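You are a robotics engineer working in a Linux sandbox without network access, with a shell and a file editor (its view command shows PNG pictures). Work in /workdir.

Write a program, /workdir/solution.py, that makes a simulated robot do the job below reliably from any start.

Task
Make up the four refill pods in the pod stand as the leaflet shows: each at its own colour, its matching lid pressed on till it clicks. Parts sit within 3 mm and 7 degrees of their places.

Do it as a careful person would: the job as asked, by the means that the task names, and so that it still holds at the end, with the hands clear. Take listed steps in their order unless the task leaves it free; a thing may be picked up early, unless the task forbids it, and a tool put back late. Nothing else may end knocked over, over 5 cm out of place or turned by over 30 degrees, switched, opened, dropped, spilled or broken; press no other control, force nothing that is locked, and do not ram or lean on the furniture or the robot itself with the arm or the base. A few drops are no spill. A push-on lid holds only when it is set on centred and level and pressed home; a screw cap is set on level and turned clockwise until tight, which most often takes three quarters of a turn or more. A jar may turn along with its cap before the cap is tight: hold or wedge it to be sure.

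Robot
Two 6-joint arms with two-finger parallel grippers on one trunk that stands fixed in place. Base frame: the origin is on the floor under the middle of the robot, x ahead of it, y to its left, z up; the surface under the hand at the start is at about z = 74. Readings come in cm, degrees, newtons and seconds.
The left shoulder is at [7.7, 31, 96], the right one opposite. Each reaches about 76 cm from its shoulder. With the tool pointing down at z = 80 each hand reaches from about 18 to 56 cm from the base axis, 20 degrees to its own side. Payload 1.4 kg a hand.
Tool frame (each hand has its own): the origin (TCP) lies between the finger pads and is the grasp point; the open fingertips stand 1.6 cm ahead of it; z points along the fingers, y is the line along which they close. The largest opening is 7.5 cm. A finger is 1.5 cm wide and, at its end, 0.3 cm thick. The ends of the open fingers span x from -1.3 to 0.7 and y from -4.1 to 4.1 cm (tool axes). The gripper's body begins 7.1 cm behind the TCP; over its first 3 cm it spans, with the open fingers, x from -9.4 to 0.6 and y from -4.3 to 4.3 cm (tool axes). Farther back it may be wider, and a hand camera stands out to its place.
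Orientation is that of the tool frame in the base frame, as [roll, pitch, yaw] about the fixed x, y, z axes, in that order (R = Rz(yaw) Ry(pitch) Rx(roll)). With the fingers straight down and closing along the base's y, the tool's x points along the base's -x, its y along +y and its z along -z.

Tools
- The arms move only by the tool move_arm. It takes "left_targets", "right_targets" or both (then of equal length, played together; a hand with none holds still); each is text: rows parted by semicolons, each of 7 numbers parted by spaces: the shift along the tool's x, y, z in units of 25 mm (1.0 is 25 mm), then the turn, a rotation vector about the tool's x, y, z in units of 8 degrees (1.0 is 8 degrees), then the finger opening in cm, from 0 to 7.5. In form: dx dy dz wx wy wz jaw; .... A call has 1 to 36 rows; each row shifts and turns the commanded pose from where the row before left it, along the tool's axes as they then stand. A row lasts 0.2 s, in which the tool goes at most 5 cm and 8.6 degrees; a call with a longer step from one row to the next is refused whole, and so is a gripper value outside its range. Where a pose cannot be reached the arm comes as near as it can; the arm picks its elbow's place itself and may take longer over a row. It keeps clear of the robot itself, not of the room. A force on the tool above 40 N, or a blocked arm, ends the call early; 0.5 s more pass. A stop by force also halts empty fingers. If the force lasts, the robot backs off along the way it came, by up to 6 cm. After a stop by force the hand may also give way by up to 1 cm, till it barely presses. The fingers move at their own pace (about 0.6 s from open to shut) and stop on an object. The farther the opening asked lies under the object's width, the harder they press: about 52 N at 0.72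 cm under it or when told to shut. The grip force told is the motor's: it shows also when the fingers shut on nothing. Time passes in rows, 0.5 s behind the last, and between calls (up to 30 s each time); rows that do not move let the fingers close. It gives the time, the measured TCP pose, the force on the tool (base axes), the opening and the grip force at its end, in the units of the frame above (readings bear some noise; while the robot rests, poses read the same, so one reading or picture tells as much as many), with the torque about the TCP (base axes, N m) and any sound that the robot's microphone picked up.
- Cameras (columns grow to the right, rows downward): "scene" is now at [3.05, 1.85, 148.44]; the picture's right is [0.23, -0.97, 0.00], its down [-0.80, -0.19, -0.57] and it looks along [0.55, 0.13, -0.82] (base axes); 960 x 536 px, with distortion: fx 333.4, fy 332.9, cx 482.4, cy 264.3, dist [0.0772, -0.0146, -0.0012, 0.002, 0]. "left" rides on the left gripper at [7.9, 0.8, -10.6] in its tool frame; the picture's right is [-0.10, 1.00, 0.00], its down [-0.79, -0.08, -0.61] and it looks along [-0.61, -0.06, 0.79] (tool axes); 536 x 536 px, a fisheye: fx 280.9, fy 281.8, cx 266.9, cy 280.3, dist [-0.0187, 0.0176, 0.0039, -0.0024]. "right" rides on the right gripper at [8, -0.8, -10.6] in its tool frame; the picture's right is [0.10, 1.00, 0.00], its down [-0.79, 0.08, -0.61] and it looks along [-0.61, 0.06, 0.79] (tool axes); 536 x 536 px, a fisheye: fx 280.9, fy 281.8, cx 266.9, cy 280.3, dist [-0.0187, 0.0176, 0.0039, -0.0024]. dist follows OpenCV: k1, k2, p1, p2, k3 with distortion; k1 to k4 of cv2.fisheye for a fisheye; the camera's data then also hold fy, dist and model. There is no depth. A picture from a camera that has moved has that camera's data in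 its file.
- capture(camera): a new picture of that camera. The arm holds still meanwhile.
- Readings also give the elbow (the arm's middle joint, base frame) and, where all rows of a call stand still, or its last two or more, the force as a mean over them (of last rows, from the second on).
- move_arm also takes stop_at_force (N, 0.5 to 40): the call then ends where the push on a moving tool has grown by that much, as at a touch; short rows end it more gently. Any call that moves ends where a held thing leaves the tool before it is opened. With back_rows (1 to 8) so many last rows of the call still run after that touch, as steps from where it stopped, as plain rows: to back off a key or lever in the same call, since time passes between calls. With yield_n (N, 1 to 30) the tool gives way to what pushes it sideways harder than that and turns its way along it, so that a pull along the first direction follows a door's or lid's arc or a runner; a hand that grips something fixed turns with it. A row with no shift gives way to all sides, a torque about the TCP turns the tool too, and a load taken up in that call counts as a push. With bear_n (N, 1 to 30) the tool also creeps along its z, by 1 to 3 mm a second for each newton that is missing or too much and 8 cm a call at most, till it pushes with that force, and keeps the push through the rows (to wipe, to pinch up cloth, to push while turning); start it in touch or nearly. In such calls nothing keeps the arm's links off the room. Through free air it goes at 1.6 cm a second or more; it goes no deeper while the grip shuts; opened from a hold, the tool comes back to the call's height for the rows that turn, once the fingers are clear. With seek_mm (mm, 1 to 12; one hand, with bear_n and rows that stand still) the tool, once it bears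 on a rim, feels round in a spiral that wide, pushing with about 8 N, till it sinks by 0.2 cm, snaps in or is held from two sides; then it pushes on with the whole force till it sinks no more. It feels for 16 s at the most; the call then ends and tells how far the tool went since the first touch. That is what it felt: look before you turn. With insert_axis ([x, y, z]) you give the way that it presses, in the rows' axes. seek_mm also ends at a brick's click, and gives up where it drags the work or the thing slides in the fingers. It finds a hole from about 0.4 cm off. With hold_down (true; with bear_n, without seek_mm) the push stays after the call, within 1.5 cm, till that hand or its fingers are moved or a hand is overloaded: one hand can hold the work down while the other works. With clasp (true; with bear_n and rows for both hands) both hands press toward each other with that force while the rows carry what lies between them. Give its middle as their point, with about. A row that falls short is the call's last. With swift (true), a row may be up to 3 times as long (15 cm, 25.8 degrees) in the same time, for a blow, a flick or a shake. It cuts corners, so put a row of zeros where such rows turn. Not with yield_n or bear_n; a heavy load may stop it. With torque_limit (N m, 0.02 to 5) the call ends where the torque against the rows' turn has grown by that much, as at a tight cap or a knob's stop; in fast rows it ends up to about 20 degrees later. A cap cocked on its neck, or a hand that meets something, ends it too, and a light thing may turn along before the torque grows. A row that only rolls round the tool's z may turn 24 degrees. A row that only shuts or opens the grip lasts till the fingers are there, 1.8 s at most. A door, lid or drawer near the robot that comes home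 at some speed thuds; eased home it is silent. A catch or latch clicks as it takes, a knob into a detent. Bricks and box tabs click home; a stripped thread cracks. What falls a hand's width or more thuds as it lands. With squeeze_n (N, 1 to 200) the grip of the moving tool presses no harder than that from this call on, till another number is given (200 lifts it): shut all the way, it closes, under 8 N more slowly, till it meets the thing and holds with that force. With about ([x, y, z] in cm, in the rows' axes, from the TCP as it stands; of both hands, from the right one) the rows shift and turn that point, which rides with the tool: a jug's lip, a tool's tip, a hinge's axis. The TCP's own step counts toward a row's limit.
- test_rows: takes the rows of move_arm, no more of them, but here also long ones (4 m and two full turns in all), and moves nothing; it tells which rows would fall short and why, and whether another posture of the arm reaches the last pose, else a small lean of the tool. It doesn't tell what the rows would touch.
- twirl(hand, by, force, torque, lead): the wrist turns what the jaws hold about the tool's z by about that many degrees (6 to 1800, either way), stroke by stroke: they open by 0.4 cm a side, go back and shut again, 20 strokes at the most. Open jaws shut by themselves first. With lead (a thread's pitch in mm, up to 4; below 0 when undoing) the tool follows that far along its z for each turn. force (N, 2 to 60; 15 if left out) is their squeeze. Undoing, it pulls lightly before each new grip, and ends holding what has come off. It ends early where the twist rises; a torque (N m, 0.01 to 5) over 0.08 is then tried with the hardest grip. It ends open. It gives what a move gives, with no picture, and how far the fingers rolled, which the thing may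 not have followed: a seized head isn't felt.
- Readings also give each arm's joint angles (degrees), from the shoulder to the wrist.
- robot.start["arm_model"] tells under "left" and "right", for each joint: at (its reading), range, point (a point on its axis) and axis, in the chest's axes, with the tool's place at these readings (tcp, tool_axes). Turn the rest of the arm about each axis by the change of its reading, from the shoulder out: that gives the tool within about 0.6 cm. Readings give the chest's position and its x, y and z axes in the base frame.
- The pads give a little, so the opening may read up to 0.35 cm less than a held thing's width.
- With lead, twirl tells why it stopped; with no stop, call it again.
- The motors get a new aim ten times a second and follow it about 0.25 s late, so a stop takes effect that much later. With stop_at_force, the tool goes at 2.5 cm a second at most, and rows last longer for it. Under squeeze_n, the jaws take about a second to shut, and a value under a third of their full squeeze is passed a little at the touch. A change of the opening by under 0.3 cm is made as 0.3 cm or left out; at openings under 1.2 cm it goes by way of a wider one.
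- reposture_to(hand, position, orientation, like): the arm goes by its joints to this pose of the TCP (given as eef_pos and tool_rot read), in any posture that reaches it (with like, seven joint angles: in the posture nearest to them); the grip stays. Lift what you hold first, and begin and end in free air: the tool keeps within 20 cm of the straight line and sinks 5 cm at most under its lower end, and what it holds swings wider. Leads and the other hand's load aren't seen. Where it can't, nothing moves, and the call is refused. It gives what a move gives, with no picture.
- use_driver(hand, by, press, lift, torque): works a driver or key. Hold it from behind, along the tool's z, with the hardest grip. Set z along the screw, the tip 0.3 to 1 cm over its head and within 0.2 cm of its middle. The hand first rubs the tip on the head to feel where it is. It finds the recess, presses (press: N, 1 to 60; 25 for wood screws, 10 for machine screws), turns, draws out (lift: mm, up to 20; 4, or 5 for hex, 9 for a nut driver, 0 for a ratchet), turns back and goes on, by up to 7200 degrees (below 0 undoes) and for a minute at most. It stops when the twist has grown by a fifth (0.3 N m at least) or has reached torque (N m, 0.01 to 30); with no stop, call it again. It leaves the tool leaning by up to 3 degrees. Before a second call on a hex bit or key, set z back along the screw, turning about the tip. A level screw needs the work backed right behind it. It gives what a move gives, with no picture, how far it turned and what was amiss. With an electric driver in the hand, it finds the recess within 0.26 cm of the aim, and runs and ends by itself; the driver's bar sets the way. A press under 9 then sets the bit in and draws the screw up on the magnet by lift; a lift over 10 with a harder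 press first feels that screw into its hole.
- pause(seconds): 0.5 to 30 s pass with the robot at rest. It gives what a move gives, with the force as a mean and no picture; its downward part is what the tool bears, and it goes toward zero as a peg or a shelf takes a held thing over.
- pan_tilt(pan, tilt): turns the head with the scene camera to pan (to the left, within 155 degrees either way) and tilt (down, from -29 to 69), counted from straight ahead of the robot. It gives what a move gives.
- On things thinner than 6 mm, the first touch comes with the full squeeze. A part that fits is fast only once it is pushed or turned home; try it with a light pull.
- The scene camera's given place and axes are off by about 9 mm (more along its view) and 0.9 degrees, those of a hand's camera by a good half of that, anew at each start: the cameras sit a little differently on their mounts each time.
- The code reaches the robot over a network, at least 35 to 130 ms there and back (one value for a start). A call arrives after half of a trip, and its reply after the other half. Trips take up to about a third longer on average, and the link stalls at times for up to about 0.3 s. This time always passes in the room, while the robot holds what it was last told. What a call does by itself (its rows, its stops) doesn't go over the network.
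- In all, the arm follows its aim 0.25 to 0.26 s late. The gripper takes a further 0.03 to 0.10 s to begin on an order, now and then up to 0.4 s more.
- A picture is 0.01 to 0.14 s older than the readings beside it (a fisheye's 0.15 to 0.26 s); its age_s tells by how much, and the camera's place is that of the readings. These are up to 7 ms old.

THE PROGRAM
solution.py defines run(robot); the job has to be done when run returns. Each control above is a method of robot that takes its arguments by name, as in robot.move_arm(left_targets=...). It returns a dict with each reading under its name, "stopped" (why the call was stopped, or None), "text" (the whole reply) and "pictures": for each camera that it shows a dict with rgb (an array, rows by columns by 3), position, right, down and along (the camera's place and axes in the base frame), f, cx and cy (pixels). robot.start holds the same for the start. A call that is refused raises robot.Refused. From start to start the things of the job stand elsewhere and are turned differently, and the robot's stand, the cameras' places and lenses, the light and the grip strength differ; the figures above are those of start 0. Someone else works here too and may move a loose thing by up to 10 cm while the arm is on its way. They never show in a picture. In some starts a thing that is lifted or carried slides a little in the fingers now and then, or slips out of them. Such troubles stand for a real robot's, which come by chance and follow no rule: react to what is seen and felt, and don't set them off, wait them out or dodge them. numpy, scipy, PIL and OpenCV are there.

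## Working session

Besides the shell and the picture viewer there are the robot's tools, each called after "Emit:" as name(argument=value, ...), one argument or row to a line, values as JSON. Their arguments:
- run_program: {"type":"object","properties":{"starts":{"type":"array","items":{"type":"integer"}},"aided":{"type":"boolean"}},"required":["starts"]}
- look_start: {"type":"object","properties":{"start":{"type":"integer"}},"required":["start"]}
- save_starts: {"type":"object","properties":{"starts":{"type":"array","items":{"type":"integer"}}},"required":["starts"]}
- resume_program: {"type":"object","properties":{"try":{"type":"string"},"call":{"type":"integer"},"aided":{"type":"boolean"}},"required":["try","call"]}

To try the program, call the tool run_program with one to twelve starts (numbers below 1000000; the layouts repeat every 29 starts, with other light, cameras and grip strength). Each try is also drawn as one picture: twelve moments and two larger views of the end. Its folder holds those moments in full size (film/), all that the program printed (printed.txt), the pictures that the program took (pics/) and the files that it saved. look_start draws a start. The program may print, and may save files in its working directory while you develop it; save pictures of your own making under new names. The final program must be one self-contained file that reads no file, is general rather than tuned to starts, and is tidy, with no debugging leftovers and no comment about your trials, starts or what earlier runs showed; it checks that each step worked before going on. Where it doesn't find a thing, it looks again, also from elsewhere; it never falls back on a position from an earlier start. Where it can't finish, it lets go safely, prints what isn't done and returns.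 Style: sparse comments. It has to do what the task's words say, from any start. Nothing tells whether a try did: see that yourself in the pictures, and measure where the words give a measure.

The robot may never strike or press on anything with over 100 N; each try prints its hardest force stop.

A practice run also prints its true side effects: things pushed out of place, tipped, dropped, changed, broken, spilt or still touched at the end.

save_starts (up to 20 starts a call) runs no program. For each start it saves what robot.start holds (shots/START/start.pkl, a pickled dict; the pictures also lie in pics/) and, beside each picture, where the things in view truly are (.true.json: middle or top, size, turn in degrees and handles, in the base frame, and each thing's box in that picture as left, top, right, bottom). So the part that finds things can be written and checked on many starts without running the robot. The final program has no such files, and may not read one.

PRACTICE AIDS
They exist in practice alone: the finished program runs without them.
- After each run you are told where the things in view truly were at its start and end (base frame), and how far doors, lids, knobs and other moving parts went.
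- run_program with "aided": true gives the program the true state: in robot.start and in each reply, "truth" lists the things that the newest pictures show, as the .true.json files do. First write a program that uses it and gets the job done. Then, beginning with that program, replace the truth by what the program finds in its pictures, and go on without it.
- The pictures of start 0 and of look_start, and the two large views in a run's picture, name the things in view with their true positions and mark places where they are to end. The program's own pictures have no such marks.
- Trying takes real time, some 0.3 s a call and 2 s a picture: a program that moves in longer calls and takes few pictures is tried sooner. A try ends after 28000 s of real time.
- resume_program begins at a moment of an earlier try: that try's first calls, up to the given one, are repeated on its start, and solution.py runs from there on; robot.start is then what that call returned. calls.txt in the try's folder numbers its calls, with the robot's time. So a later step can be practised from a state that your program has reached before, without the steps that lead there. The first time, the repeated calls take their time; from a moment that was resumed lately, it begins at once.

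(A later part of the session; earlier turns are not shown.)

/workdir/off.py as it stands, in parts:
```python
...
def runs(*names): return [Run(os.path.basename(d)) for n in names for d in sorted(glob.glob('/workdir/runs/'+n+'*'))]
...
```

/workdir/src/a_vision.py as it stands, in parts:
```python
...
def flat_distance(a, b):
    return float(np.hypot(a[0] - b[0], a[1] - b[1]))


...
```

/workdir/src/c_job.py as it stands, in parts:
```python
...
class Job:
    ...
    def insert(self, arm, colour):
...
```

Emit:
run_program(
  starts=[20,22,23,24],
  aided=true,
)

```text
start 20: the program ran to its end; ended at 449 s after 217 calls; force stops 0; side effects: none; picture: runs/012_start20/film.png
truly, at the start (base frame, cm): pod stand middle [40.5, 5.5, 75.8], turned -92.0 degrees; pod cup middle [49.3, 27.8, 76.1], turned -9.0 degrees; coffee basket middle [44.3, 44.0, 76.3], turned -9.0 degrees; spreader disc middle [45.0, -17.0, 75.0], turned -2.0 degrees; pod cup middle [45.6, 51.5, 76.1], turned -9.0 degrees; coffee basket middle [41.8, 29.0, 76.3], turned -9.0 degrees; spreader disc middle [43.9, -32.7, 75.0], turned 3.0 degrees; pod cup middle [43.1, 36.5, 76.1], turned -9.0 degrees; coffee basket middle [53.1, 50.3, 76.3], turned -9.0 degrees; spreader disc middle [51.0, -24.6, 75.0], turned 3.0 degrees; pod cup middle [51.8, 42.8, 76.1], turned -9.0 degrees; coffee basket middle [52.2, 35.0, 76.3], turned -165.0 degrees; spreader disc middle [51.9, -39.8, 75.0], turned 3.0 degrees; pod lid middle [44.3, -40.2, 75.6], turned 3.0 degrees; pod lid middle [50.6, -17.1, 75.6], turned 3.0 degrees; pod lid middle [43.4, -25.1, 75.6], turned 3.0 degrees
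truly, at the end (base frame, cm): pod stand middle [40.5, 5.5, 75.8], turned -92.0 degrees; pod cup middle [50.7, 26.6, 76.1], turned 24.0 degrees; coffee basket middle [46.2, 46.4, 76.3], turned -8.0 degrees; spreader disc middle [41.7, -12.1, 74.6], turned 55.0 degrees; pod cup middle [48.1, 52.1, 76.1], turned -5.0 degrees; coffee basket middle [47.2, 29.1, 76.1], turned 153.0 degrees; spreader disc middle [42.4, -32.8, 75.0], turned 8.0 degrees; pod cup middle [42.0, 37.8, 76.1], turned -2.0 degrees; coffee basket middle [54.7, 52.5, 76.6], turned -6.0 degrees; spreader disc middle [49.7, -25.7, 75.0], turned 7.0 degrees; pod cup middle [51.0, 43.3, 76.1], turned -10.0 degrees; coffee basket middle [46.7, 37.0, 76.3], turned -26.0 degrees; spreader disc middle [52.0, -40.2, 75.0], turned 13.0 degrees; pod lid middle [47.9, -40.6, 75.6], turned 4.0 degrees; pod lid middle [50.1, -19.6, 75.6], turned 0.0 degrees; pod lid middle [44.8, -25.4, 75.6], turned 2.0 degrees

start 22: the program ran to its end; ended at 421 s after 208 calls; force stops 0; side effects: none; picture: runs/012_start22/film.png
truly, at the start (base frame, cm): pod stand middle [46.6, 9.9, 75.8], turned -157.0 degrees; pod cup middle [51.1, 34.3, 76.1], turned -2.0 degrees; coffee basket middle [45.7, 49.5, 76.3], turned 129.0 degrees; spreader disc middle [43.5, -12.1, 75.0], turned 0.0 degrees; pod cup middle [44.3, 57.4, 76.1], turned -2.0 degrees; coffee basket middle [43.5, 34.6, 76.3], turned -2.0 degrees; spreader disc middle [43.5, -27.3, 75.0], turned 0.0 degrees; pod cup middle [43.8, 42.2, 76.1], turned -2.0 degrees; coffee basket middle [51.9, 57.1, 76.3], turned -2.0 degrees; spreader disc middle [52.0, -20.8, 75.0], turned 122.0 degrees; pod cup middle [53.1, 51.1, 76.1],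 turned 79.0 degrees; coffee basket middle [51.4, 41.9, 76.3], turned -2.0 degrees; spreader disc middle [51.1, -34.9, 75.0], turned 0.0 degrees; pod lid middle [43.5, -34.9, 75.6], turned 0.0 degrees; pod lid middle [51.1, -12.1, 75.6], turned 0.0 degrees; pod lid middle [43.5, -19.7, 75.6], turned 0.0 degrees
truly, at the end (base frame, cm): pod stand middle [46.6, 9.9, 75.8], turned -157.0 degrees; pod cup middle [64.9, 18.2, 75.7], turned 2.0 degrees; coffee basket middle [29.6, 52.3, 75.9], turned 144.0 degrees; spreader disc middle [44.9, -11.4, 75.0], turned -3.0 degrees; pod cup middle [42.4, 56.3, 76.6], turned 8.0 degrees; coffee basket middle [43.5, 34.8, 76.3], turned -3.0 degrees; spreader disc middle [42.0, -29.4, 75.0], turned 15.0 degrees; pod cup middle [46.0, 41.5, 76.6], turned -180.0 degrees; coffee basket middle [46.5, 53.3, 76.3], turned -7.0 degrees; spreader disc middle [51.8, -21.5, 75.0], turned 128.0 degrees; pod cup middle [49.2, 50.1, 76.1], turned 108.0 degrees; coffee basket middle [47.7, 46.1, 76.3], turned 85.0 degrees; spreader disc middle [49.9, -32.8, 75.0], turned -1.0 degrees; pod lid middle [42.7, -32.7, 75.7], turned 1.0 degrees; pod lid middle [51.6, -14.0, 75.6], turned 2.0 degrees; pod lid middle [44.1, -19.4, 75.6], turned 4.0 degrees

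start 23: the program ran to its end; ended at 406 s after 198 calls; force stops 0; side effects: none; picture: runs/012_start23/film.png
truly, at the start (base frame, cm): pod stand middle [45.9, 18.7, 75.8], turned -143.0 degrees; pod cup middle [52.4, 38.9, 76.1], turned -2.0 degrees; coffee basket middle [44.1, 53.3, 76.3], turned -172.0 degrees; spreader disc middle [45.5, -6.3, 75.0], turned 7.0 degrees; pod cup middle [45.7, 62.0, 76.1], turned -2.0 degrees; coffee basket middle [44.8, 39.2, 76.3], turned -2.0 degrees; spreader disc middle [43.5, -22.3, 75.0], turned 0.0 degrees; pod cup middle [45.1, 46.8, 76.1], turned -2.0 degrees; coffee basket middle [53.3, 61.7, 76.3], turned -2.0 degrees; spreader disc middle [49.9, -16.4, 75.0], turned 28.0 degrees; pod cup middle [53.0, 54.1, 76.1], turned -2.0 degrees; coffee basket middle [52.7, 46.5, 76.3], turned -2.0 degrees; spreader disc middle [51.1, -29.9, 75.0], turned 0.0 degrees; pod lid middle [43.5, -29.9, 75.6], turned 0.0 degrees; pod lid middle [51.1, -7.1, 75.6], turned 0.0 degrees; pod lid middle [43.5, -14.7, 75.6], turned 0.0 degrees
truly, at the end (base frame, cm): pod stand middle [45.9, 18.7, 75.8], turned -143.0 degrees; pod cup middle [54.0, 40.3, 76.1], turned 6.0 degrees; coffee basket middle [43.9, 52.9, 76.3], turned -173.0 degrees; spreader disc middle [46.3, -5.7, 75.0], turned 1.0 degrees; pod cup middle [46.6, 62.7, 76.1], turned -6.0 degrees; coffee basket middle [43.8, 37.8, 76.3], turned -4.0 degrees; spreader disc middle [42.7, -20.6, 75.0], turned 5.0 degrees; pod cup middle [48.0, 51.3, 76.1], turned -161.0 degrees; coffee basket middle [53.3, 61.7, 76.3], turned -2.0 degrees; spreader disc middle [49.9, -16.4, 75.0], turned 28.0 degrees; pod cup middle [52.8, 54.7, 76.1], turned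 -9.0 degrees; coffee basket middle [43.1, 43.2, 76.1], turned -8.0 degrees; spreader disc middle [52.0, -31.0, 75.0], turned 0.0 degrees; pod lid middle [43.5, -29.7, 75.6], turned -4.0 degrees; pod lid middle [50.7, -7.9, 75.6], turned -1.0 degrees; pod lid middle [45.3, -14.6, 75.6], turned -3.0 degrees

start 24: the program ran to its end; ended at 356 s after 178 calls; force stops 0; side effects: none; picture: runs/012_start24/film.png
truly, at the start (base frame, cm): pod stand middle [41.5, 18.0, 75.8], turned 8.0 degrees; pod cup middle [51.2, 38.9, 76.1], turned -7.0 degrees; coffee basket middle [45.5, 54.9, 76.3], turned -7.0 degrees; spreader disc middle [43.5, -7.1, 75.0], turned 0.0 degrees; pod cup middle [46.3, 62.5, 76.1], turned -7.0 degrees; coffee basket middle [43.7, 39.8, 76.3], turned -7.0 degrees; spreader disc middle [43.5, -22.3, 75.0], turned 0.0 degrees; pod cup middle [44.1, 48.3, 76.1], turned -110.0 degrees; coffee basket middle [53.9, 61.6, 76.3], turned -7.0 degrees; spreader disc middle [51.1, -14.7, 75.0], turned 0.0 degrees; pod cup middle [53.0, 54.0, 76.1], turned -7.0 degrees; coffee basket middle [52.1, 46.5, 76.3], turned -7.0 degrees; spreader disc middle [51.1, -29.9, 75.0], turned 0.0 degrees; pod lid middle [43.5, -29.9, 75.6], turned 0.0 degrees; pod lid middle [51.1, -7.1, 75.6], turned 0.0 degrees; pod lid middle [43.5, -14.7, 75.6], turned 0.0 degrees
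truly, at the end (base frame, cm): pod stand middle [41.5, 18.0, 75.8], turned 8.0 degrees; pod cup middle [49.0, 49.7, 76.1], turned 6.0 degrees; coffee basket middle [37.7, 63.1, 75.7], turned -55.0 degrees; spreader disc middle [43.4, -5.7, 75.0], turned 6.0 degrees; pod cup middle [45.3, 60.3, 76.6], turned 21.0 degrees; coffee basket middle [42.7, 41.6, 76.1], turned -2.0 degrees; spreader disc middle [43.2, -22.6, 75.0], turned 3.0 degrees; pod cup middle [43.8, 47.9, 76.1], turned -104.0 degrees; coffee basket middle [53.9, 61.6, 76.3], turned -7.0 degrees; spreader disc middle [51.1, -14.7, 75.0], turned 0.0 degrees; pod cup middle [54.1, 50.3, 76.1], turned 9.0 degrees; coffee basket middle [47.4, 40.1, 76.1], turned -110.0 degrees; spreader disc middle [51.1, -30.5, 75.0], turned 5.0 degrees; pod lid middle [44.8, -26.4, 75.6], turned -49.0 degrees; pod lid middle [51.4, -6.6, 75.6], turned -1.0 degrees; pod lid middle [44.7, -14.1, 75.6], turned -2.0 degrees
```

```bash
cd /workdir && cat > tmp/t29.py <<'EOF'
import sys; sys.path.insert(0,'/workdir')
from off import *
import collections
for r in runs('012'):
    print(r.name,collections.Counter(l.split('[')[0].split()[-1] for L in r.lines.values() for l in L if 'DROP' in l),[l.strip() for l in open(r.d+'/debug.txt') if 'TROUBLE' in l or 'Error' in l])
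    seen=[]
    for n in sorted(r.pic):
        for t in r.rec[n-1][2].get('truth',[]):
            if t['tilt']>3 and t['name']!='pod stand' and t['centre'][2]<78 and not any(t['name']==s['name'] and flat_distance(t['centre'],s['centre'])<1 for s in seen):
                seen.append(t); print('   ',n,t['name'],t['centre'],'tilt',t['tilt'],'yaw',t['yaw'])
EOF
python3 tmp/t29.py; python3 - <<'EOF'
import cv2,glob,numpy as np
ims=[]
for d in sorted(glob.glob('/workdir/runs/012*')):
    f=sorted(glob.glob(d+'/film/*')); print([x.split('/')[-1] for x in f][-4:],cv2.imread(f[-1]).shape)
EOF
```

```text
012_start20 Counter({'lid': 4, 'disc': 4, 'basket': 3, 'cup': 3}) ['TROUBLE a basket has left its place']
    25 coffee basket [47.2, 29.1, 76.1] tilt 83 yaw 153.0
    39 coffee basket [46.7, 37.0, 76.3] tilt 180 yaw -26.0
    75 coffee basket [54.7, 52.5, 76.6] tilt 53 yaw -6.0
    171 spreader disc [41.7, -12.1, 74.6] tilt 180 yaw 55.0
012_start22 Counter({'cup': 4, 'disc': 4, 'lid': 4, 'basket': 3}) ['TROUBLE a basket has left its place']
    17 pod cup [46.0, 41.5, 76.6] tilt 74 yaw -180.0
    28 coffee basket [47.6, 46.3, 77.0] tilt 146 yaw 80.0
    76 pod cup [49.2, 50.1, 76.1] tilt 180 yaw 108.0
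    88 pod cup [42.4, 56.3, 76.6] tilt 166 yaw 8.0
012_start23 Counter({'cup': 4, 'lid': 4, 'basket': 3, 'disc': 3}) []
    28 coffee basket [42.9, 43.1, 76.1] tilt 83 yaw -3.0
012_start24 Counter({'cup': 4, 'lid': 4, 'basket': 3, 'disc': 2}) []
    17 coffee basket [44.3, 40.5, 76.1] tilt 83 yaw -30.0
    28 coffee basket [37.7, 63.1, 75.7] tilt 83 yaw -55.0
    39 coffee basket [42.7, 41.6, 76.1] tilt 83 yaw -2.0
    39 coffee basket [47.5, 39.9, 76.1] tilt 83 yaw -116.0
    72 pod cup [45.3, 60.3, 76.6] tilt 74 yaw 20.0
['08_248s.png', '09_310s.png', '10_364s.png', '11_449s.png'] (400, 640, 3)
['08_237s.png', '09_297s.png', '10_352s.png', '11_421s.png'] (400, 640, 3)
['08_233s.png', '09_275s.png', '10_354s.png', '11_406s.png'] (400, 640, 3)
['08_207s.png', '09_248s.png', '10_315s.png', '11_356s.png'] (400, 640, 3)
```

```bash
cd /workdir && cat mk.sh && wc -l src/*.py && cat src/a_vision.py
```

```text
#!/bin/sh
# [MODE=drops] mk.sh [checkpoint] : dev build
cat src/a_vision.py src/b_arm.py src/c_job.py src/z_dev.py > solution.py
echo "MODE = '$MODE'" >> solution.py
cat src/y_drops.py >> solution.py
[ -n "$1" ] && echo "RESUME = '/workdir/$1'" >> solution.py
exit 0
  617 src/a_vision.py
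  163 src/b_arm.py
  493 src/c_job.py
   44 src/y_drops.py
  154 src/z_dev.py
 1471 total
"""Makes up four refill pods in their stand: cups, then baskets, then discs, then lids.

The hand cameras are matched against edge models of the stand, the parts and the fingers.
That gives the place of each part and also calibrates the arms, whose readings are some degrees off.
Lengths are in cm, in the base frame unless a name says otherwise.
"""
from copy import copy

import cv2
import numpy as np
from scipy.linalg import block_diag
from scipy.ndimage import map_coordinates, uniform_filter1d
from scipy.spatial.transform import Rotation

UP = np.array([0.0, 0.0, 1.0])
DEG = np.pi / 180
TABLE_Z = 74.0
TRAY_Z = TABLE_Z + 0.4
TABLE_AREA = np.array([[22.0, -48.0], [66.0, 72.0]])
TABLE_RGB = np.array([0.917, 1.098, 0.984])
OPEN = 7.5
COLOURS = ('red', 'yellow', 'green', 'blue')
KINDS = ('cup', 'basket', 'disc', 'lid')
TINT = {'red': (0.82, -0.41, -0.41), 'yellow': (0.41, 0.41, -0.82), 'green': (-0.47, 0.75, -0.47),
        'blue': (-0.71, 0.0, 0.71), None: (0.0, 0.0, 1.0)}
BRIGHT = np.full(3, 0.58)
ANY_EDGE = 0.45  # weight of an edge of any colour beside that of the expected one

# Outlines of the round parts as (radius, height) from the foot up.
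PROFILE = {
    'cup': [(1.70, 0.0), (2.08, 2.48), (2.51, 2.50), (2.53, 2.80), (2.30, 2.82), (2.17, 3.48)],
    'basket': [(1.70, 0.0), (1.85, 0.30), (1.85, 3.80)],
    'disc': [(1.55, 0.02), (1.55, 0.20), (0.57, 0.21), (0.57, 1.15)],
    'lid': [(2.505, 0.0), (2.51, 2.15), (2.33, 2.345)],
    'ring': [(2.565, 2.0), (2.565, 3.6)],
}
MOUTH = {'cup': (1.955, 3.5), 'basket': (1.71, 3.79), 'ring': (2.165, 3.61)}
DOTS = (1.12, 0.108, 0.21)  # a disc's twelve holes: radius of their ring, their own, height
DIMPLE = 0.51  # radius of the dent in a lid's top
SEAT_Z = {'cup': 76.03, 'basket': 76.32, 'disc': 79.48, 'lid': 78.88}
HOLE_X = 7.8 * np.array([-1.5, -0.5, 0.5, 1.5])
PLATE = (15.93, 3.93, 1.93)  # half length, half width, height
LABEL = (2.52, -3.72, -2.79, 2.05)  # half length, from y, to y, height

# Outline of a finger in tool axes, y counted from its pad.
FINGER = np.array([[-4.93, 0.17, -3.5], [-0.77, 0.0, 1.6], [0.58, 0.0, 1.6], [0.58, 0.275, 1.6],
                   [0.66, 0.70, -1.18], [0.77, 1.55, -3.5], [0.9, 2.6, -6.2], [-7.0, 0.2, -6.2]])


def unit(v):
    return v / (np.linalg.norm(v, axis=-1, keepdims=True) + 1e-12)


def turn(rotvec):
    return cv2.Rodrigues(np.array(rotvec, float))[0]


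def turn_of(matrix):
    return Rotation.from_matrix(matrix).as_rotvec()


def heading(angle):
    return np.stack([np.cos(angle), np.sin(angle), np.zeros_like(angle)], -1)


def flat_distance(a, b):
    return float(np.hypot(a[0] - b[0], a[1] - b[1]))


def on_table(points):
    return ((points[..., :2] > TABLE_AREA[0]) & (points[..., :2] < TABLE_AREA[1])).all(-1)


def lattice(span, cell, dims=2):
    steps = np.arange(-round(span / cell), round(span / cell) + 1) * cell
    return np.stack(np.meshgrid(steps, steps, steps if dims == 3 else [0.0], indexing='ij'), -1).reshape(-1, 3)


def hits(profile, eye, points, reach):
    """Whether the rays from eye, out to reach times the way to each point, meet a round body."""
    d = points - eye
    dz = np.where(np.abs(d[:, 2]) < 1e-9, 1e-9, d[:, 2])
    out = np.zeros(len(points), bool)
    for (r0, z0), (r1, z1) in zip(profile, profile[1:]):
        t0, t1 = (z0 - eye[2]) / dz, (z1 - eye[2]) / dz
        lo, hi = np.maximum(np.minimum(t0, t1), 0), np.minimum(np.maximum(t0, t1), reach)
        slope = (r1 - r0) / (z1 - z0)
        r = r0 + slope * (eye[2] - z0)
        a = d[:, 0] ** 2 + d[:, 1] ** 2 - (slope * dz) ** 2
        b = d[:, :2] @ eye[:2] - r * slope * dz
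        c = eye[:2] @ eye[:2] - r * r
        for t in (lo, hi, np.clip(-b / np.maximum(a, 1e-9), lo, hi)):
            out |= (lo < hi) & ((a * t + 2 * b) * t + c < 0)
    return out


def edge_rows(points, tangents, outward, channel, tag):
    """Edge samples: point, tangent, outward direction, the colour that falls outward, a tag."""
    n = len(points)
    return np.hstack([points] + [np.broadcast_to(v, (n, 3)) for v in (tangents, outward, channel)]
                     + [np.full((n, 1), tag)])


def circle_rows(radius, z, channel, tag, angles=None):
    if angles is None:
        count = int(14 + 16 * radius)
        angles = (np.arange(count) + 0.5) * 2 * np.pi / count
    out = heading(angles)
    return edge_rows(out * np.reshape(radius, (-1, 1)) + UP * np.reshape(z, (-1, 1)),
                     np.cross(UP, out), out, channel, tag)


def line_rows(a, b, outward, channel, tag, spacing=0.6):
    a, b = np.array(a, float), np.array(b, float)
    count = max(2, int(np.linalg.norm(b - a) / spacing))
    share = (np.arange(count) + 1) / (count + 1)
    return edge_rows(a + share[:, None] * (b - a), unit(b - a), outward, channel, tag)


def edge_normals(rows, eye):
    normal = unit(np.cross(rows[:, 3:6], rows[:, :3] - eye))
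    return normal * np.sign((normal * rows[:, 6:9]).sum(1))[:, None]


def silhouette_rows(profile, eye, channel):
    rows = [circle_rows(r, z, channel, k) for k, (r, z) in enumerate(profile)]
    for k, ((r0, z0), (r1, z1)) in enumerate(zip(profile, profile[1:])):
        share = np.arange(0.15, z1 - z0 - 0.1, 0.25) / (z1 - z0)
        cos = (r0 + (r1 - r0) * (eye[2] - z0) / (z1 - z0)) / (np.hypot(*eye[:2]) + 1e-9)
        if abs(cos) < 0.95 and len(share):
            for side in (-1, 1):
                angles = np.full(len(share), np.arctan2(eye[1], eye[0]) + side * np.arccos(cos))
                rows.append(circle_rows(r0 + share * (r1 - r0), z0 + share * (z1 - z0), channel, 10 + k, angles))
    rows = np.vstack(rows)
    return rows[~hits(profile, eye, rows[:, :3] + 0.012 * edge_normals(rows, eye), 9.0)]


class Body:
    """Something with a pose whose edges can be looked for; slack is the doubt in that pose."""

    def __init__(self, pos, rot=None):
        self.pos = np.array(pos, float)
        self.rot = np.eye(3) if rot is None else rot
        self.slack = np.array([2.0, 2.0, 0.02, 0.05 * DEG, 0.05 * DEG, 10 * DEG])
        self.pivot = np.zeros(3)
        self.moved = np.zeros(6)
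        self.match = 0.0
        self.seen = 0

    def local(self, points):
        return (points - self.pos) @ self.rot

    def world(self, points):
        return np.asarray(points) @ self.rot.T + self.pos

    def shift(self, step):
        centre, rot = self.world(self.pivot), turn(step[3:])
        self.pos = centre + rot @ (self.pos - centre) + step[:3]
        self.rot = rot @ self.rot
        self.moved = self.moved + step

    def edges(self, eye):
        rows = self.local_edges(self.local(eye))
        rows[:, :9] = (rows[:, :9].reshape(-1, 3) @ self.rot.T).reshape(-1, 9)
        rows[:, :3] += self.pos
        return rows


class Part(Body):
    def __init__(self, kind, colour, pos, rot=None, seated=False, filled=False):
        super().__init__(pos, rot)
        self.kind, self.colour = kind, colour if kind in ('cup', 'lid') else None
        self.radius, self.height = np.max(PROFILE[kind], 0)
        self.pivot = UP * (self.height if kind in MOUTH else self.height / 2)
        self.seated, self.filled = seated, filled

    def top(self):
        return self.pos[2] + self.height

    def lean(self):
        return np.arccos(np.clip(self.rot[2, 2], -1, 1))

    def placed(self, pos, rot):
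        """A copy, taken from the frame with this pose into the one that holds that frame."""
        return Part(self.kind, self.colour, pos + rot @ self.pos, rot @ self.rot, self.seated, self.filled)

    def relative_to(self, pos, rot):
        return self.placed(-pos @ rot, rot.T)

    def gap(self, points):
        x = self.local(points)
        return np.maximum(np.hypot(x[:, 0], x[:, 1]) - self.radius, x[:, 2] - self.height)

    def doubt(self, across, height, lean):
        self.slack = np.array([across, across, height, lean + 1e-4, lean + 1e-4, 3 * DEG * (self.kind == 'disc') + 1e-4])
        return self

    def __str__(self):
        return f'{self.colour} {self.kind}' if self.colour else self.kind

    def local_edges(self, eye):
        rows, near = [np.zeros((0, 13))], np.arctan2(eye[1], eye[0])
        if self.kind in ('cup', 'lid') or self.kind == 'disc' and not self.seated:
            outline = silhouette_rows(PROFILE[self.kind], eye, TINT[self.colour])
            # On the near side a seated part meets its own colour, or its mirror image in the ring.
            rows.append(outline[(outline[:, 6:9] @ heading(near) < 0.45) | (not self.seated)])
        if self.kind in MOUTH and eye[2] > self.height + 1 and not (self.filled and self.kind == 'cup'):
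            mouth = circle_rows(*MOUTH[self.kind], -BRIGHT, 20)
            rows.append(mouth[(mouth[:, 6:9] @ heading(near) < 0.45) | (not self.filled)])
        if self.kind == 'basket' and self.seated:
            rows.append(circle_rows(1.88, self.height, BRIGHT, 21))
        if self.kind == 'lid':
            rows.append(circle_rows(*PROFILE['lid'][1], BRIGHT, 24, near + np.linspace(-1, 1, 15)))
            rows.append(circle_rows(DIMPLE, self.height, -BRIGHT, 25, near + np.pi + np.linspace(-1.3, 1.3, 9)))
        if self.kind == 'disc':
            ring, radius, z = DOTS
            dot = circle_rows(radius, z, -BRIGHT, 22, near + np.arange(4) * np.pi / 2)
            dots = np.vstack([dot + np.r_[ring * heading(k * np.pi / 6), np.zeros(10)] for k in range(12)])
            rows.append(dots[~hits(PROFILE['disc'], eye, dots[:, :3] + 0.05 * UP, 1.0)])
            if self.seated:
                rows.append(circle_rows(0.59, self.height, BRIGHT, 23))
        return np.vstack(rows)

    def hides(self, eye, points):
        eye, points = self.local(eye), self.local(points)
        hidden = hits(PROFILE[self.kind], eye, points, 1.0)
        if self.kind in MOUTH:
            radius, z = MOUTH[self.kind]
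            crossing = eye + (points - eye) * ((eye[2] - z) / np.maximum(eye[2] - points[:, 2:], 1e-6))
            hidden &= np.maximum(np.hypot(*crossing.T[:2]), np.hypot(*points.T[:2])) > radius
        return hidden


class Stand(Body):
    """The stand with so many parts in each colour's pod; pods holds those parts in the stand's frame."""
    kind = 'stand'

    def __init__(self, xy, yaw, counts):
        super().__init__([xy[0], xy[1], TABLE_Z], turn(UP * yaw))
        self.counts, self.pods = dict(counts), {}
        for colour, x in zip(COLOURS, HOLE_X):
            self.pods[colour] = [Part(kind, colour, [x, 0, SEAT_Z[kind] - TABLE_Z], seated=True, filled=k + 1 < counts[colour])
                                 for k, kind in enumerate(KINDS[:counts[colour]])]

    def yaw(self):
        return np.arctan2(self.rot[1, 0], self.rot[0, 0])

    def hole(self, colour):
        return self.world([HOLE_X[COLOURS.index(colour)], 0, PLATE[2]])

    def label(self, colour):
        half, y0, y1, z = LABEL
        return self.world(np.linspace([-0.9 * half, 0, 0], [0.9 * half, 0, 0], 9) + [HOLE_X[COLOURS.index(colour)], (y0 + y1) / 2, z])

    def contents(self):
        return [part for parts in self.pods.values() for part in parts]

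    def top(self):
        return self.pos[2] + max([MOUTH['ring'][1]] + [part.top() for part in self.contents()])

    def without(self, *colours):
        other = copy(self)
        other.pods = {colour: [] if colour in colours else parts for colour, parts in self.pods.items()}
        return other

    def landmarks(self):
        """The seated parts that show where each pod is: its lid, or else its cup and basket."""
        return [part for parts in self.pods.values() for part in parts[3:] or parts[:2]]

    def gap(self, points):
        x = self.local(points)
        plate = np.max(np.c_[np.abs(x[:, :2]), x[:, 2]] - PLATE, 1)
        radius, top = PROFILE['ring'][1]
        rings = np.maximum(np.hypot(np.abs(x[:, :1] - HOLE_X).min(1), x[:, 1]) - radius, x[:, 2] - top)
        return np.min([plate, rings] + [part.gap(x) for part in self.contents()], 0)

    def covers(self, points, margin):
        return (np.abs(self.local(points)[..., :2]) < np.array(PLATE[:2]) + margin).all(-1)

    def local_edges(self, eye):
        x, y, top = PLATE
        corners = np.array([[-x, -y, 0], [x, -y, 0], [x, y, 0], [-x, y, 0]])
        rows = []
        for k in range(4):
            a, b = corners[k], corners[(k + 1) % 4]
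            out = np.cross(unit(b - a), UP)
            if (eye - a) @ out < -1:
                rows.append(line_rows(a + top * UP, b + top * UP, out, -BRIGHT, 40))
        half, y0, y1, z = LABEL
        for colour, x in zip(COLOURS, HOLE_X):
            corners = np.array([[x - half, y0, z], [x + half, y0, z], [x + half, y1, z], [x - half, y1, z]])
            for k in range(4):
                a, b = corners[k], corners[(k + 1) % 4]
                rows.append(line_rows(a, b, np.cross(unit(b - a), UP), TINT[colour], 30, 0.22 if k % 2 else 0.4))
            if not self.counts[colour]:
                inner = circle_rows(*MOUTH['ring'], -BRIGHT, 20)
                inner = inner[inner[:, 6:9] @ (eye - [x, 0, 0]) > -0.1 * (eye[2] - 3)]
                rows.append(np.vstack([inner, circle_rows(*PROFILE['ring'][1], BRIGHT, 21)]) + np.eye(13)[0] * x)
        rows = np.vstack(rows + [part.edges(eye) for part in self.landmarks()])
        return rows[~self.local_hides(eye, rows[:, :3] + 0.03 * UP)]

    def local_hides(self, eye, points):
        return np.any([hits(PROFILE['ring'], eye - [x, 0, 0], points - [x, 0, 0], 1.0) for x in HOLE_X]
                      + [part.hides(eye, points) for part in self.contents() if part.kind != 'disc'], 0)

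    def hides(self, eye, points):
        return self.local_hides(self.local(eye), self.local(points))


class Fingers(Body):
    kind = 'fingers'

    def __init__(self, tcp, tool, opening):
        super().__init__(tcp, tool)
        self.opening = opening
        self.slack = np.r_[[0.5] * 3, [0.4 * DEG] * 3]

    def outline(self, side):
        return (FINGER + [0, self.opening / 2, 0]) * [1, side, 1]

    def local_edges(self, eye):
        rows = []
        for side in (-1, 1):
            v = self.outline(side)
            rows += [line_rows(v[0], v[1], [0, -side, 0], -BRIGHT, 0, 0.5),
                     line_rows(v[2], v[3], UP, -BRIGHT, 1),
                     line_rows(v[3], v[4], [0, side, 0], -BRIGHT, 2, 0.35),
                     line_rows(v[4], v[5], [0, side, 0], -BRIGHT, 3, 0.3)]
        return np.vstack(rows)


class View(Body):
    """A hand camera's picture, balanced on the table's colour so that the table's brightness is 1."""

    def __init__(self, picture, lens, fingers, cov, tone):
< truncated lines 350-381 >
...tan2(radius, x[..., 2]), 1.4)
        return x[..., :2] * (angle * np.polyval(self.dist, angle ** 2) / radius)[..., None] * self.focal + self.centre

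    def gripper_mask(self, fingers):
        mask = np.zeros_like(self.whole)
        bar = np.array([[0.9, y, -5.9] for y in (-9, -4, 0, 4, 9)] + [[4, y, -11.5] for y in (9, 4, 0, -4, -9)])
        for outline in (fingers.outline(-1), fingers.outline(1), bar):
            dense = np.vstack([np.linspace(a, b, 6) for a, b in zip(outline, np.roll(outline, -1, 0))])
            cv2.fillPoly(mask, [np.round(self.project(fingers.world(dense))).astype(np.int32)], 1)
        return cv2.dilate(mask, np.ones((7, 7), np.uint8))

    def table_tone(self, rgb, tone):
        """The table's colour in this picture, sought near the one it last had."""
        points = lattice(34, 0.5) + [self.pos[0], self.pos[1], TABLE_Z]
        points = points[on_table(points)]
        samples = self.sample(rgb, self.project(points[self.visible(points)])) + 1
        tone = np.median(samples, 0) if tone is None else tone
        for _ in range(3):
            alike = np.log(samples / tone).std(1) < 0.045
            if alike.sum() > 100:
                tone = np.median(samples[alike], 0)
        return tone

    def sample(self, image, uv):
        col, row = np.moveaxis(np.clip(np.round(uv), 0, self.size - 1).astype(int), -1, 0)
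        return image[row, col]

    def sight(self, body):
        """The pixels where a body can show: the fingers hide neither themselves nor a wide held part."""
        unmasked = body is not None and (body.kind == 'fingers' or body is self.held and body.kind != 'disc')
        return self.whole if unmasked else self.free

    def visible(self, points, body=None):
        ok = self.sample(self.sight(body), self.project(points)) > 0
        if body is not None and body is self.held and body.kind in ('cup', 'lid'):
            _, y, z = self.lens_rot @ (self.local(points) - self.pivot).T
            ok &= (np.abs(y) < self.opening / 2 - 0.15) | (z > 1.7)
        for other in self.occluders:
            if other is not body and ok.any():
                ok[ok] = ~other.hides(self.pos, points[ok])
        return ok

    def expected_edges(self, body):
        """The body's edges in sight: rows, 3-D normals, pixels, pixel normals, pixels per cm."""
        rows = body.edges(self.pos)
        normal = edge_normals(rows, self.pos)
        margin = normal * np.linalg.norm(rows[:, :3] - self.pos, axis=1, keepdims=True) * 2 / self.focal[0]
        ok = self.visible(rows[:, :3] + margin + 0.03 * UP, body) & self.visible(rows[:, :3] - margin + 0.03 * UP, body)
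        rows, normal = rows[ok], normal[ok]
        uv = self.project(rows[:, :3])
        across = unit((self.project(rows[:, :3] + 0.01 * rows[:, 3:6]) - uv)[:, ::-1] * [1, -1])
        scale = ((self.project(rows[:, :3] + 0.01 * normal) - uv) * across).sum(1) * 100
        return rows, normal, uv, across * np.sign(scale)[:, None], np.abs(scale)

    def measure(self, body, reach):
        """For each edge sample: point, gradient, miss in pixels, whether an edge was found, tag."""
        rows, normal, uv, across, scale = self.expected_edges(body)
        steps = np.arange(-reach - 1, reach + 1.01, 0.5)
        at = uv[:, None] + steps[:, None] * across[:, None]
        level = np.stack([map_coordinates(self.rgb[..., c], [at[..., 1], at[..., 0]], order=1, mode='nearest')
                          for c in range(3)], -1)
        change = level[:, :-2] - level[:, 2:]
        fall = (change * rows[:, None, 9:12]).sum(2) + ANY_EDGE * np.linalg.norm(change, axis=2)
        a, b, c = fall[:, :-2], fall[:, 1:-1], fall[:, 2:]
        peaks = np.where((b >= a) & (b >= c), b, 0) * np.exp(-0.5 * (steps[2:-2] / reach) ** 2)
        index = np.arange(len(rows)), peaks.argmax(1)
        miss = steps[2:-2][index[1]] + 0.25 * (a - c)[index] / np.minimum((a - 2 * b + c)[index], -1e-6)
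        return rows[:, :3], normal * scale[:, None], miss, peaks[index] > np.where(rows[:, 12] < 30, 0.04, 0.1), rows[:, 12]

    def fit(self, bodies, reaches=(4, 2.5, 1.5, 1.5), camera=True):
        """Moves the bodies, and the camera, until the model's edges lie on the picture's.

        Where the first body is the stand, the others ride on it.
        """
        everything = [self] + list(bodies)
        riders = bodies[1:] if bodies[0].kind == 'stand' else []
        prior = block_diag(np.linalg.inv(self.cov) if camera else 1e12 * np.eye(6),
                           *[np.diag(body.slack ** -2.0) for body in bodies])
        for reach in reaches:
            blocks, misses = [], []
            for k, body in enumerate(bodies, 1):
                points, gradient, miss, found, _ = self.measure(body, reach)
                body.seen = len(points)
                body.match = np.mean(found & (np.abs(miss) < 0.9)) if len(points) else 0.0
                points, gradient = points[found], gradient[found]
                block = np.zeros((len(points), len(prior)))
                for slot, sign in [(0, -1), (k, 1)] + [(1, 1)] * (body in riders):
                    lever = points - everything[slot].world(everything[slot].pivot)
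                    block[:, 6 * slot:6 * slot + 6] = sign * np.hstack([gradient, np.cross(lever, gradient)])
                blocks.append(block)
                misses.append(miss[found])
            jac, miss = np.vstack(blocks), np.concatenate(misses)
            total = np.concatenate([self.moved * camera] + [body.moved for body in bodies])
            step = np.zeros(len(prior))
            for width in (reach, 0.5 * reach, 0.3 * reach, 0.3 * reach):
                weighted = jac.T * (0.4 * reach) ** -2 / (1 + ((jac @ step - miss) / width) ** 2)
                info = weighted @ jac + prior
                step = np.linalg.solve(info, weighted @ miss - prior @ total)
            base = copy(bodies[0])
            for body, part in zip(everything, step.reshape(-1, 6)):
                body.shift(part)
            for body in riders:
                body.pos = bodies[0].world(base.local(body.pos))
        if camera:
            self.moved_cov = np.linalg.inv(info)[:6, :6]

    def slide(self, body, offsets):
        """Shifts the body by that offset which puts its edges on the strongest matching ones."""
        rows, _, _, across, _ = self.expected_edges(body)
        rows, across = rows[rows[:, 12] != 22], across[rows[:, 12] != 22]
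        if not len(rows):
            return
        rows, across = rows[::1 + len(rows) // 160], across[::1 + len(rows) // 160]
        smooth = cv2.GaussianBlur(self.rgb, (0, 0), 1.2)
        uv = self.project(rows[:, :3] + offsets[:, None])
        fall = ((self.sample(smooth, uv - 1.5 * across) - self.sample(smooth, uv + 1.5 * across)) * rows[:, 9:12]).sum(2)
        body.shift(np.r_[offsets[(np.tanh(fall / 0.12) * self.sample(self.sight(body), uv)).sum(1).argmax()], 0, 0, 0])

    def top_view(self, centre, z, span, cell):
        """A level grid at height z, its pixels, and which of them the picture shows."""
        points = lattice(span, cell) + [centre[0], centre[1], z]
        points = points.reshape(2 * round(span / cell) + 1, -1, 3)
        uv = self.project(points)
        known = self.sample(self.free, uv) * (np.linalg.norm(points - self.pos, axis=2) < 48)
        return points, uv, known.astype(np.float32)

    def shows(self, layer, points, body=None):
        """For those of the points that are in sight, whether they belong to a colour layer."""
        return self.sample(self.layers[layer], self.project(points[self.visible(points, body)]))

    def share(self, layer, points, body=None):
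        shown = self.shows(layer, points, body)
        return shown.sum() / max(len(shown), 1)

    def spin_disc(self, disc, offsets=np.zeros((1, 3))):
        """Shifts and turns a disc onto its ring of holes, and tells how well that ring shows."""
        angles = np.arange(96) * 2 * np.pi / 96
        points = disc.world(heading(angles) * DOTS[0] + UP * DOTS[2])
        ok = self.visible(points, disc) & ~disc.hides(self.pos, points + 0.05 * UP)
        uv = self.project(points + offsets[:, None])
        level = map_coordinates(self.rgb.mean(2), [uv[..., 1], uv[..., 0]], order=1)
        dark = (uniform_filter1d(level, 8, mode='wrap') - level)[:, ok]
        wave = dark @ np.exp(12j * angles[ok]) / (np.sqrt(ok.sum() * (dark ** 2).sum(1) / 2) + 0.1)
        best = (np.abs(wave) * np.abs(dark @ np.exp(12j * angles[ok]))).argmax()
        disc.shift(np.r_[offsets[best], 0, 0, 0])
        disc.rot = disc.rot @ turn(UP * np.angle(wave[best]) / 12)
        return abs(wave[best])

    def confirms(self, part):
        """Whether enough of a fitted part is in sight, and its edges and its face both look right."""
        if part.seen < 0.4 * len(part.edges(self.pos)) or part.match < 0.62:
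            return False
        if part.kind == 'disc':
            return self.spin_disc(part) > 0.45
        face = lattice(1.0, 0.25) + UP * (part.height + 0.03)
        return self.share(part.colour or 'dark', part.world(face), part) > 0.7

    def blobs(self, layer, height, radius, centre, span):
        """Places near a centre where a colour layer shows a round patch."""
        points, uv, known = self.top_view(centre, TRAY_Z + height, span + 3, 0.2)
        field = self.sample(self.layers[layer], uv).astype(np.float32)
        if layer == 'white':
            known = known * (field > 0)
        distance = np.linalg.norm(lattice(3.6, 0.2), axis=1).reshape(37, 37)

        def mean(kernel):
            kernel = (kernel / kernel.sum()).astype(np.float32)
            cover = cv2.filter2D(known, -1, kernel)
            return cv2.filter2D(field * known, -1, kernel) / np.maximum(cover, 0.05), cover

        (inside, cover), (around, _) = mean(distance < radius), mean(np.abs(distance - radius - 0.9) < 0.4)
        score = (inside - around * (1.0 if layer == 'white' else 0.7)) * np.minimum(cover / 0.6, 1)
        score[np.linalg.norm(points[..., :2] - centre[:2], axis=2) > span] = 0
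        for other in self.occluders:
            if other.kind == 'stand':
                score[other.covers(points, 0.5)] = 0
        peaks = []
        while score.max() > 0.3 and len(peaks) < 8:
            peaks.append(points[np.unravel_index(score.argmax(), score.shape)])
            score[np.linalg.norm(points - peaks[-1], axis=2) < radius + 1.2] = 0
        return peaks

    def find_parts(self, centre, span):
        """The parts that stand upright on the table or a tray within span of a place."""
        guesses = [(kind, colour, peak) for colour in COLOURS for kind, height in (('cup', 2.6), ('lid', 1.4))
                   for peak in self.blobs(colour, height, 2.0, centre, span)[:2]]
        guesses += [('basket', None, peak) for peak in self.blobs('dark', 3.8, 1.5, centre, span)]
        guesses += [('disc', None, peak) for peak in self.blobs('white', 0.3, 1.4, centre, span)]
        found = []
        for part in sorted(filter(None, [self.match_part(*guess) for guess in guesses]), key=lambda part: -part.match):
            if all(flat_distance(part.pos, other.pos) > 3 and (not part.colour or str(part) != str(other))
                   for other in found):
                found.append(part)
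        return found

    def match_part(self, kind, colour, near):
        sway = np.sqrt(self.moved_cov[3, 3] + self.moved_cov[4, 4])
        part = Part(kind, colour, [near[0], near[1], TRAY_Z]).doubt(3.0, 0.3 + 20 * sway, sway)
        everything = self.occluders
        self.occluders = [other for other in everything
                          if other is self.held or other.kind == 'stand' or flat_distance(other.pos, near) > 3]
        self.slide(part, lattice(1.2 if colour else 0.6, 0.1))
        if kind == 'disc':
            self.spin_disc(part, lattice(0.3, 0.06))
        self.fit([part], (4, 2.5, 1.5, 1.5) if sway > DEG else (2.5, 1.5, 1.5), camera=False)
        good = abs(part.moved[2]) < 0.9 + 50 * sway and self.confirms(part)
        if good and self.share('table', part.world(circle_rows(part.radius + 0.6, 0, UP, 0)[:, :3]), part) > 0.45:
            part.moved[2] += TRAY_Z - TABLE_Z
        self.occluders = everything
        return part.doubt(3.0, 1.0 if kind == 'basket' else 0.12, 0) if good else None

    def find_stand(self, centre, span):
        """Where the stand may be, by its dark plate: a place and a direction, give or take half a turn."""
        cell = 0.5
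        points, uv, known = self.top_view(centre, TABLE_Z + 1.5, span + 18, cell)
        field = (self.sample(self.layers['dark'], uv) * 1.0 - self.sample(self.layers['table'], uv)) * known
        window = lattice(18, cell).reshape(73, 73, 3)
        best = (-np.inf,)
        for yaw in np.arange(0, 180, 4) * DEG:
            beyond = (np.abs(window @ turn(UP * yaw))[..., :2] - PLATE[:2]).max(2)
            inside, around = beyond < -0.3, np.abs(beyond - 1.6) < 0.8
            score = cv2.filter2D(field, -1, inside / inside.sum() - 0.7 * around / around.sum(),
                                 borderType=cv2.BORDER_CONSTANT)[36:-36, 36:-36]
            index = np.unravel_index(score.argmax(), score.shape)
            if score[index] > best[0]:
                best = score[index], points[36:-36, 36:-36][index], yaw
        return best[1:]

    def match_stand(self, guess, span, reaches, known=False):
        """The stand fitted from a guess, and a copy of this view with the camera's pose set right by it."""
        whole, view = copy(guess), copy(self)
        others = [other for other in self.occluders if other.kind != 'stand']
        view.occluders = [whole] + others
        if span:
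            view.slide(whole, lattice(span, span / 14))
        if reaches:
            view.fit([whole], reaches)
        # The pods have play in their holes, so they are fitted as things of their own in the end.
        parts = {part: part.placed(whole.pos, whole.rot).doubt(0.08, 0.02, 0) for part in whole.landmarks()}
        bodies = [whole.without(*COLOURS), *parts.values()]
        view.occluders = bodies + others
        view.fit(bodies, (6, 4, 2.5, 1.5, 1.5))
        stand = copy(bodies[0])
        parts = {old: new.relative_to(stand.pos, stand.rot) for old, new in parts.items() if new.match > 0.6 and new.seen > 14}
        stand.pods = {colour: [parts.get(part, part) for part in pod] for colour, pod in whole.pods.items()}
        _, gradient, miss, found, _ = map(np.concatenate, zip(*[view.measure(body, 1.5) for body in bodies]))
        good, weight = found & (np.abs(miss) < 1.1), (unit(gradient) @ stand.rot[:, :2]) ** 2
        labels = np.concatenate([view.shows(colour, stand.label(colour)) for colour in COLOURS])
        # The fit must be borne out along the stand, across it, and by the colours of its labels.
        stand.match = min(good @ weight / np.maximum(weight.sum(0), 12)) * (labels.sum() + 2 * known > (len(labels) + 3) / 2)
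        return stand, view
```

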